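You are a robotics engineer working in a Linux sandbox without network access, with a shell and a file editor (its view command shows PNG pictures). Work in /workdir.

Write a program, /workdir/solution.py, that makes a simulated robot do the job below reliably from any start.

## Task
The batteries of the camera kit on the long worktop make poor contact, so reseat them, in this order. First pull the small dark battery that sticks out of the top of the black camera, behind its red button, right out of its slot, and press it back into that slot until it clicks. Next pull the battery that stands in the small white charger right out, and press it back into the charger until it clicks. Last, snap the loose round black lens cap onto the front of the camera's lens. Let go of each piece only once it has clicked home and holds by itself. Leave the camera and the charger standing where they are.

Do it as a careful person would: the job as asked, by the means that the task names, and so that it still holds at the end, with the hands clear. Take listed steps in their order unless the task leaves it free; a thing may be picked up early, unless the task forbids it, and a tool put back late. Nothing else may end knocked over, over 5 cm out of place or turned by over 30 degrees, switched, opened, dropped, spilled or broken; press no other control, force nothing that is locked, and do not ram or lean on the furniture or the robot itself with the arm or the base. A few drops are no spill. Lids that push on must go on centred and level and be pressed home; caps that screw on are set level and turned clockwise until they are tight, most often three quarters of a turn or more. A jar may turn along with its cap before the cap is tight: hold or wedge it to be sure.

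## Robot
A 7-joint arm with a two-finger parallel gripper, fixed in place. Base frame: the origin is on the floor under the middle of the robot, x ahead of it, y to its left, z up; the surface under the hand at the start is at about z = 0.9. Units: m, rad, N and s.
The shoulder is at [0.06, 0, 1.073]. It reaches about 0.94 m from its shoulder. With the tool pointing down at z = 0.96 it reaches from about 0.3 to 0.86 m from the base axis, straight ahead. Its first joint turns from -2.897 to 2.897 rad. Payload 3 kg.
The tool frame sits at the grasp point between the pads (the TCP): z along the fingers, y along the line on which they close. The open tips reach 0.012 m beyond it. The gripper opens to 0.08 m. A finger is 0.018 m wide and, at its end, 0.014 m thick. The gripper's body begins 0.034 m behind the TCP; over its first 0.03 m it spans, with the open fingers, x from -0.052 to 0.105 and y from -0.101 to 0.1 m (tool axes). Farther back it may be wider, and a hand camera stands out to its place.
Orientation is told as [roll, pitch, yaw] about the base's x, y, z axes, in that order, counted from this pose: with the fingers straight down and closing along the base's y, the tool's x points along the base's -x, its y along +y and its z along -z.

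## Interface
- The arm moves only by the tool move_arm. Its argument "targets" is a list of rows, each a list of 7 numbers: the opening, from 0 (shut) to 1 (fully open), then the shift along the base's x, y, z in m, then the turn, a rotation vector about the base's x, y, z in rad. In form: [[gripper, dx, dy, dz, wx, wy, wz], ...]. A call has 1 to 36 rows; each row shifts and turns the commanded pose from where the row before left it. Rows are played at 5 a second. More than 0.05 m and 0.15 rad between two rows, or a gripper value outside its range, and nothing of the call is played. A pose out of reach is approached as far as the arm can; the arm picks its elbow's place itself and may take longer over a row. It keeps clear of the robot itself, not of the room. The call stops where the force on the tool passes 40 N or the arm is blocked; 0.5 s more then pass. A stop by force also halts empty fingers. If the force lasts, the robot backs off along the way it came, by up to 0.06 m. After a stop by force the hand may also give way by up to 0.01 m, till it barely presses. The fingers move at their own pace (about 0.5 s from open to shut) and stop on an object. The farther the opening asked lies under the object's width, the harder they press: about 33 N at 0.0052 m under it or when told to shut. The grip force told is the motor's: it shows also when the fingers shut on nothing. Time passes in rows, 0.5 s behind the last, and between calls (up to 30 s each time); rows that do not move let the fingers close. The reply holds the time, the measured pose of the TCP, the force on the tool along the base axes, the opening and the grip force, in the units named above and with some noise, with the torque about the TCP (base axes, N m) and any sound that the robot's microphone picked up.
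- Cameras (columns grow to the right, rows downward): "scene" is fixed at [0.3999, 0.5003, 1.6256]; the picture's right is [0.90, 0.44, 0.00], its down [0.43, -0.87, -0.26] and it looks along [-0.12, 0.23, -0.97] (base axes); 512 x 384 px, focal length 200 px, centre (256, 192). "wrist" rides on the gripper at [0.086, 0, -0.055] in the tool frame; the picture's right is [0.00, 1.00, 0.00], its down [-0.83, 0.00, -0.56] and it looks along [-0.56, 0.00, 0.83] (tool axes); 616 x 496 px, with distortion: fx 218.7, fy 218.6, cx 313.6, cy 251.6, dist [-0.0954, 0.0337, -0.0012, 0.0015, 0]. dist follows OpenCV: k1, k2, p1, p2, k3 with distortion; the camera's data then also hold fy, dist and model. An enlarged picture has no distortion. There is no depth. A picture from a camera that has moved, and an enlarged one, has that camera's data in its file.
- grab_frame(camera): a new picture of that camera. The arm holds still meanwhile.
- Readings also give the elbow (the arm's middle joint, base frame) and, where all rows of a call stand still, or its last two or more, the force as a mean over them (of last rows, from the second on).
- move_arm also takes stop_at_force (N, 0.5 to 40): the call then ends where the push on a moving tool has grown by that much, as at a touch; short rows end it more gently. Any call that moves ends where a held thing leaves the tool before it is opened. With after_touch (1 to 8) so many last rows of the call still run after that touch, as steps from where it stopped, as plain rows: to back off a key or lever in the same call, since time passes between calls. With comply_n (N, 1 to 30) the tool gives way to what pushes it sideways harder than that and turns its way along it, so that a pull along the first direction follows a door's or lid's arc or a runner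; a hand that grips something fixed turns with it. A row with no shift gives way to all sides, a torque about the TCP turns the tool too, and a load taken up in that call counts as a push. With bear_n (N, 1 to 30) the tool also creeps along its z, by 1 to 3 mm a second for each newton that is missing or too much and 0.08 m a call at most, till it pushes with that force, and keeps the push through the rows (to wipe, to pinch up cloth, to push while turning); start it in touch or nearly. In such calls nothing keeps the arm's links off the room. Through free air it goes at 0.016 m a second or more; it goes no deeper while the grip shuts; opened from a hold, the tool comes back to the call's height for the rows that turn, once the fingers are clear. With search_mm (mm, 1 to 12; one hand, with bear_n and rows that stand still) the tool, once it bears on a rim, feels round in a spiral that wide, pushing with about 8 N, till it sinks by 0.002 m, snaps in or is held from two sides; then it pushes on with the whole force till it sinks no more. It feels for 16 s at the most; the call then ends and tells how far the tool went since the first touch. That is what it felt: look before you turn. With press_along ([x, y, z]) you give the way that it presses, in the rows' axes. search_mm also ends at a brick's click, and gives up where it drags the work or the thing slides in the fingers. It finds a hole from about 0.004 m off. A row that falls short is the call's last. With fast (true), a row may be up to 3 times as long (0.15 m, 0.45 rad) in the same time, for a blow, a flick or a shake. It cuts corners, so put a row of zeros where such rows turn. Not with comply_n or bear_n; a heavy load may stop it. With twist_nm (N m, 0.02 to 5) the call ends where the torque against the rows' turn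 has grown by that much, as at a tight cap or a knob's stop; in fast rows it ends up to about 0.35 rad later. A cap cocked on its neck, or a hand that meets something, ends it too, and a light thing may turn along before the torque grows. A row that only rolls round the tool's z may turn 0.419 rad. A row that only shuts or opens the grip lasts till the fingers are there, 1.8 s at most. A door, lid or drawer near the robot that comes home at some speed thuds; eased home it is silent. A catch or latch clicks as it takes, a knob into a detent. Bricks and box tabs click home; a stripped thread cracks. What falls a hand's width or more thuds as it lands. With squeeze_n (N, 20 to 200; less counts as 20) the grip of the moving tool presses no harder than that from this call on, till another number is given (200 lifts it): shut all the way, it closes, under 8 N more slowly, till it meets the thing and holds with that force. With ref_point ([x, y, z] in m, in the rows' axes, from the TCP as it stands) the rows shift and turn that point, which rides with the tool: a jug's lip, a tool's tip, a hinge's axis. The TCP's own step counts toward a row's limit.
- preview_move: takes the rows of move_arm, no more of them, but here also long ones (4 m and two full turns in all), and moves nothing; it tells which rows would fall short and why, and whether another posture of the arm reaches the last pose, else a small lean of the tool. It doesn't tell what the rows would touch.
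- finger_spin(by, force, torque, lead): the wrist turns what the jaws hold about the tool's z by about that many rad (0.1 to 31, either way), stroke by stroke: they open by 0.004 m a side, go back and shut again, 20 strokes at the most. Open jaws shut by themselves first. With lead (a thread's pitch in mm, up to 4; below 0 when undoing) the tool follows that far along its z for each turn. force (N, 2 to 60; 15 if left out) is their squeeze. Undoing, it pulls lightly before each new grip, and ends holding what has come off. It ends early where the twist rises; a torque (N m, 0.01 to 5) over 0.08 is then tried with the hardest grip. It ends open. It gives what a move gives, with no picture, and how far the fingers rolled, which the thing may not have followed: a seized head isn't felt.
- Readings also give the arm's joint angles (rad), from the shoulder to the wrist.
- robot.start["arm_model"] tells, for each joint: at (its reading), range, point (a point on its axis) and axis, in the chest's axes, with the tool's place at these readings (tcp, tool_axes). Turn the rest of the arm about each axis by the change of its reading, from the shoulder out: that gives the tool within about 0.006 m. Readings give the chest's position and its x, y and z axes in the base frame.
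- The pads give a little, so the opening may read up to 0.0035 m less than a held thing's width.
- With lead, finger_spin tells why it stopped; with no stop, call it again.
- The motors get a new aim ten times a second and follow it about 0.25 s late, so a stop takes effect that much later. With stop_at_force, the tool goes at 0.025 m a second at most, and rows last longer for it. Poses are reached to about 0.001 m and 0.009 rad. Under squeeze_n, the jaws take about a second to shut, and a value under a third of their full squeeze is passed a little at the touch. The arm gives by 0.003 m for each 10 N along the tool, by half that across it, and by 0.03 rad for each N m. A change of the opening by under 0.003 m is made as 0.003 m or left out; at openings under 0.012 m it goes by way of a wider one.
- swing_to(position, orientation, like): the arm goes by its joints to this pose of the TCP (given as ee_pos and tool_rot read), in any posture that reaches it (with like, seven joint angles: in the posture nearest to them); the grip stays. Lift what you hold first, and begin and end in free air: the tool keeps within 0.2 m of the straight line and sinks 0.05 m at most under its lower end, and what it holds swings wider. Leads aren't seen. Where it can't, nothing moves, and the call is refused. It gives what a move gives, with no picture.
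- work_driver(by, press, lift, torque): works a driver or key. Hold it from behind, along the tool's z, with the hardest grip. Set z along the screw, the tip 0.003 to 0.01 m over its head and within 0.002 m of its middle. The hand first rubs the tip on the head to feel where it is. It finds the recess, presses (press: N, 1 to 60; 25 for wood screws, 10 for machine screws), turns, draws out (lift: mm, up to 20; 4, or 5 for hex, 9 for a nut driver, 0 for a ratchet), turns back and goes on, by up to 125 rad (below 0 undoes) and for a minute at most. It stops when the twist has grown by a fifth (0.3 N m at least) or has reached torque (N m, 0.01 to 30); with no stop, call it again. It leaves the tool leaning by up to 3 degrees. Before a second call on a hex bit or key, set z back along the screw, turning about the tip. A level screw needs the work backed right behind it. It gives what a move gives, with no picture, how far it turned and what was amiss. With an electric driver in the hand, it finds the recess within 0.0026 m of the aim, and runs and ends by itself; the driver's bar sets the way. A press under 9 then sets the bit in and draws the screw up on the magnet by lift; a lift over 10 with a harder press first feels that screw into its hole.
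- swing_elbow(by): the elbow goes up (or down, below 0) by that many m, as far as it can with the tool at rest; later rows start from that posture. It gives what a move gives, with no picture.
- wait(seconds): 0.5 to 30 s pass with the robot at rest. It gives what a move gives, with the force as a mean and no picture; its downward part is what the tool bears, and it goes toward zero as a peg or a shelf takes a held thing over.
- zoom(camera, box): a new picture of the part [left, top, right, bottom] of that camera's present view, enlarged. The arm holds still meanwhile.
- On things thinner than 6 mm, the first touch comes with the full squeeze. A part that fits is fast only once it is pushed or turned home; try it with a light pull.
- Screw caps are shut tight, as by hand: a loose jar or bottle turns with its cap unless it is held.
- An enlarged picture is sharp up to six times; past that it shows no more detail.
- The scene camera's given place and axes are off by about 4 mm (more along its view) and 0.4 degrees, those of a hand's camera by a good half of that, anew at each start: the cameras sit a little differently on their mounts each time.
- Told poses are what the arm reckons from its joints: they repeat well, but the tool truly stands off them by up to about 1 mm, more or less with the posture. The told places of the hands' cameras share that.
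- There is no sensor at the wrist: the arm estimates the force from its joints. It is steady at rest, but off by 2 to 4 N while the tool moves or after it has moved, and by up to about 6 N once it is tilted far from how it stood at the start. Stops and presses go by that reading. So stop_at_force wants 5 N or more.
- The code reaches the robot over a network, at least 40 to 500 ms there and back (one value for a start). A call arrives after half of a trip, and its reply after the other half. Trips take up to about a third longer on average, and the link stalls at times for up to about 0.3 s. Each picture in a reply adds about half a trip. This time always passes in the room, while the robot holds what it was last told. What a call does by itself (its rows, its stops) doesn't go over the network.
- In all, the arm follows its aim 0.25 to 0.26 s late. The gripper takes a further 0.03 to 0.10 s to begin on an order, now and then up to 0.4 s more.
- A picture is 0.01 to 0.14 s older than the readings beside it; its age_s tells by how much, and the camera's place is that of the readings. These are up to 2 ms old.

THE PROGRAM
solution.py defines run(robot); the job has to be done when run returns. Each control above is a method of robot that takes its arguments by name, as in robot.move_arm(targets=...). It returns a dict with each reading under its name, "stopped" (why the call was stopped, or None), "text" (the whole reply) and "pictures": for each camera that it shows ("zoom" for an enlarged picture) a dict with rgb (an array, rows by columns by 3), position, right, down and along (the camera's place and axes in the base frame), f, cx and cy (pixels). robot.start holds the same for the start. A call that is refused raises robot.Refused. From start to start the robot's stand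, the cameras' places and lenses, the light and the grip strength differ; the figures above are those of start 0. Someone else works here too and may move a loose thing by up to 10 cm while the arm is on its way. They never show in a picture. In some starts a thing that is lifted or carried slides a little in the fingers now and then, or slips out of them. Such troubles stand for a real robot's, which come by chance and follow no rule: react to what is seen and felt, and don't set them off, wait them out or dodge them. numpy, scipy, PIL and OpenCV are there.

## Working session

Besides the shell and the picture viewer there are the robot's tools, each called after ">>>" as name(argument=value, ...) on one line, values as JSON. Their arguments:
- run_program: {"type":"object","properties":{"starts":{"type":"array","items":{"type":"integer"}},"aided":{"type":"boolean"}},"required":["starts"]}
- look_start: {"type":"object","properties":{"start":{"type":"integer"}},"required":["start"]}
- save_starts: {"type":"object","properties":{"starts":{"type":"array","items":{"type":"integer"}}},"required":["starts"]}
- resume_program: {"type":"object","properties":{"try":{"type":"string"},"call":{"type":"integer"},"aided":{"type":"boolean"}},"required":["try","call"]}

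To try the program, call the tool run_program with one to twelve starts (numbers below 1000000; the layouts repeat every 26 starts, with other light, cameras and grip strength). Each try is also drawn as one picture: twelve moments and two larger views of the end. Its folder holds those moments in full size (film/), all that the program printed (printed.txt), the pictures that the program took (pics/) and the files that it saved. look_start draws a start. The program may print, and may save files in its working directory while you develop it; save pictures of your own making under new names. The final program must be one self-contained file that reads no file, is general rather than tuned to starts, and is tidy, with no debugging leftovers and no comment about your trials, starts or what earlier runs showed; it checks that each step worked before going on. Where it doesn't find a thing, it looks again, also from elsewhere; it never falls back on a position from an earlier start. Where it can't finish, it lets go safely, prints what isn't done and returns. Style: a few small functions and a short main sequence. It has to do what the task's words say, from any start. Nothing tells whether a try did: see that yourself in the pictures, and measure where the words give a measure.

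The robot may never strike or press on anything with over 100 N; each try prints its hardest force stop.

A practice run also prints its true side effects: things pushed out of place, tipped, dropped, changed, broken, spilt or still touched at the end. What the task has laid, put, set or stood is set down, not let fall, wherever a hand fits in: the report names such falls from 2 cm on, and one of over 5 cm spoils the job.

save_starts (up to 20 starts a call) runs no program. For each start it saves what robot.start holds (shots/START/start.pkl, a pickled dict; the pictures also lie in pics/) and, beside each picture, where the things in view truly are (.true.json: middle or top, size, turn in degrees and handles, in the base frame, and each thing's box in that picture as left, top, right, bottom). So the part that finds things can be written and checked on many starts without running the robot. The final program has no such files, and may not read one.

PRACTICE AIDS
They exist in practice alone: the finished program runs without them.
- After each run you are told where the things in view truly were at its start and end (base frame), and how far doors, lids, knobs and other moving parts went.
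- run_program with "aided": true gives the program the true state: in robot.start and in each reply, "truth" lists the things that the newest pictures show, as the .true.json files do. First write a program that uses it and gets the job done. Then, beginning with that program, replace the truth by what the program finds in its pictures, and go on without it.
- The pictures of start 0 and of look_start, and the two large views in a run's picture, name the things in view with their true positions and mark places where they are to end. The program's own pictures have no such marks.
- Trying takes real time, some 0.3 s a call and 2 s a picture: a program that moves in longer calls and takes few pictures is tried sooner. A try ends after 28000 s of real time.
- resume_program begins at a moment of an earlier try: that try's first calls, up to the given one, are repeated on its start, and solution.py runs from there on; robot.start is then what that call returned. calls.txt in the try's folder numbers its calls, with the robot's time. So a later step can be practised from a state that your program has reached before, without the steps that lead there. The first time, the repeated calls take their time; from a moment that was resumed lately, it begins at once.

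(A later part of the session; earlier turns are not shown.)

View /workdir/m.png

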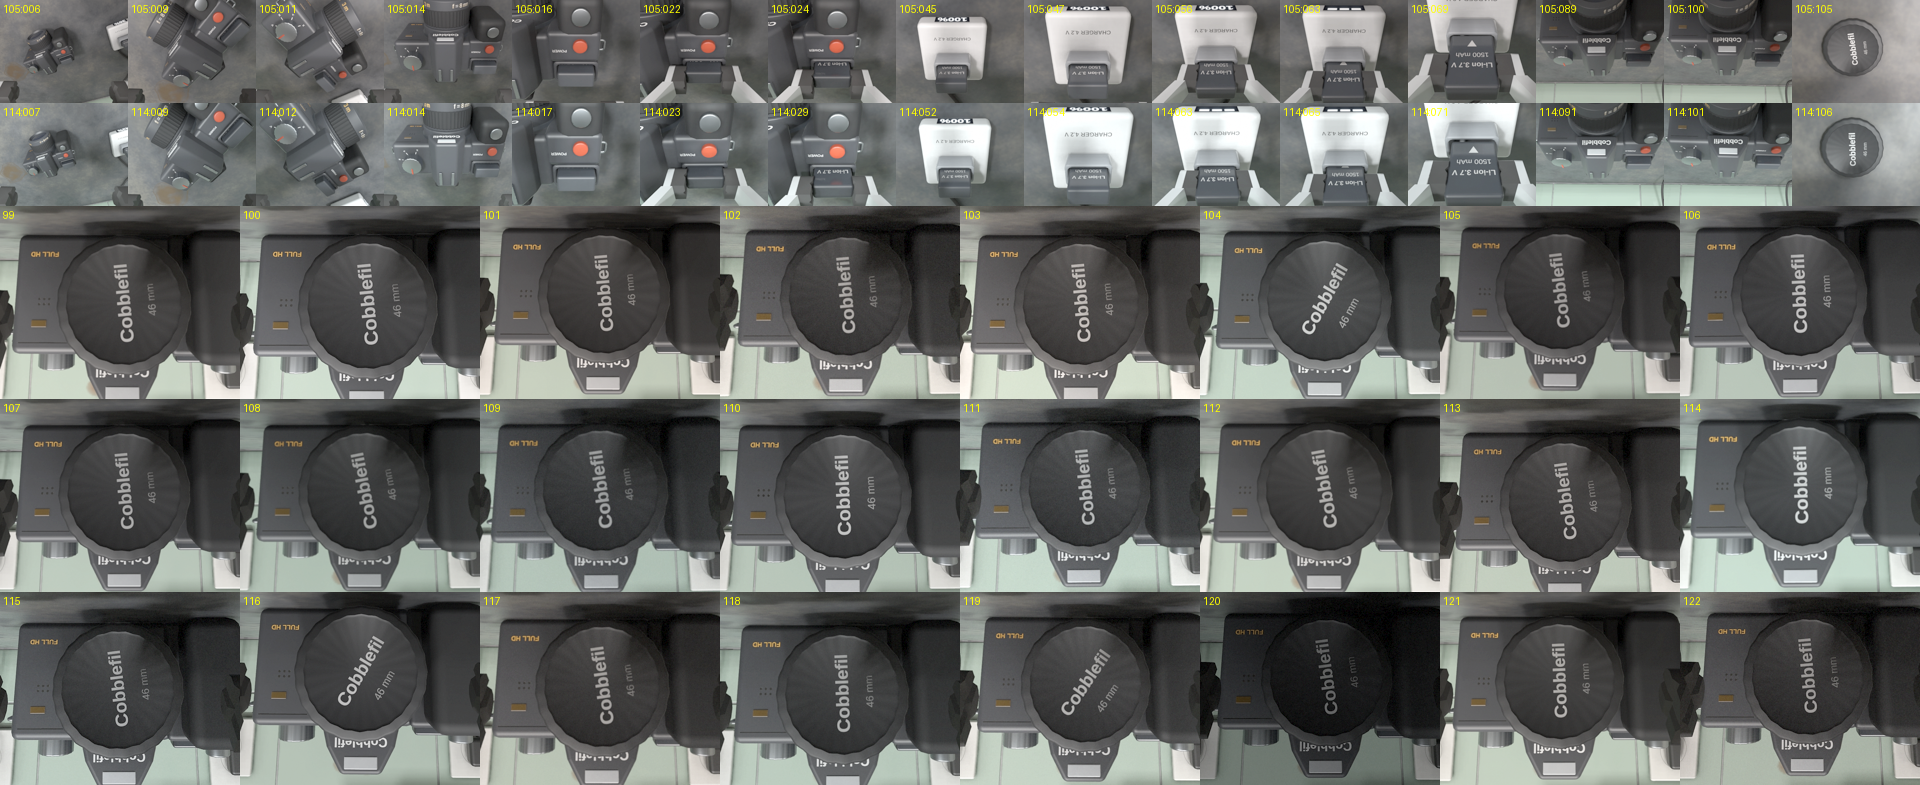

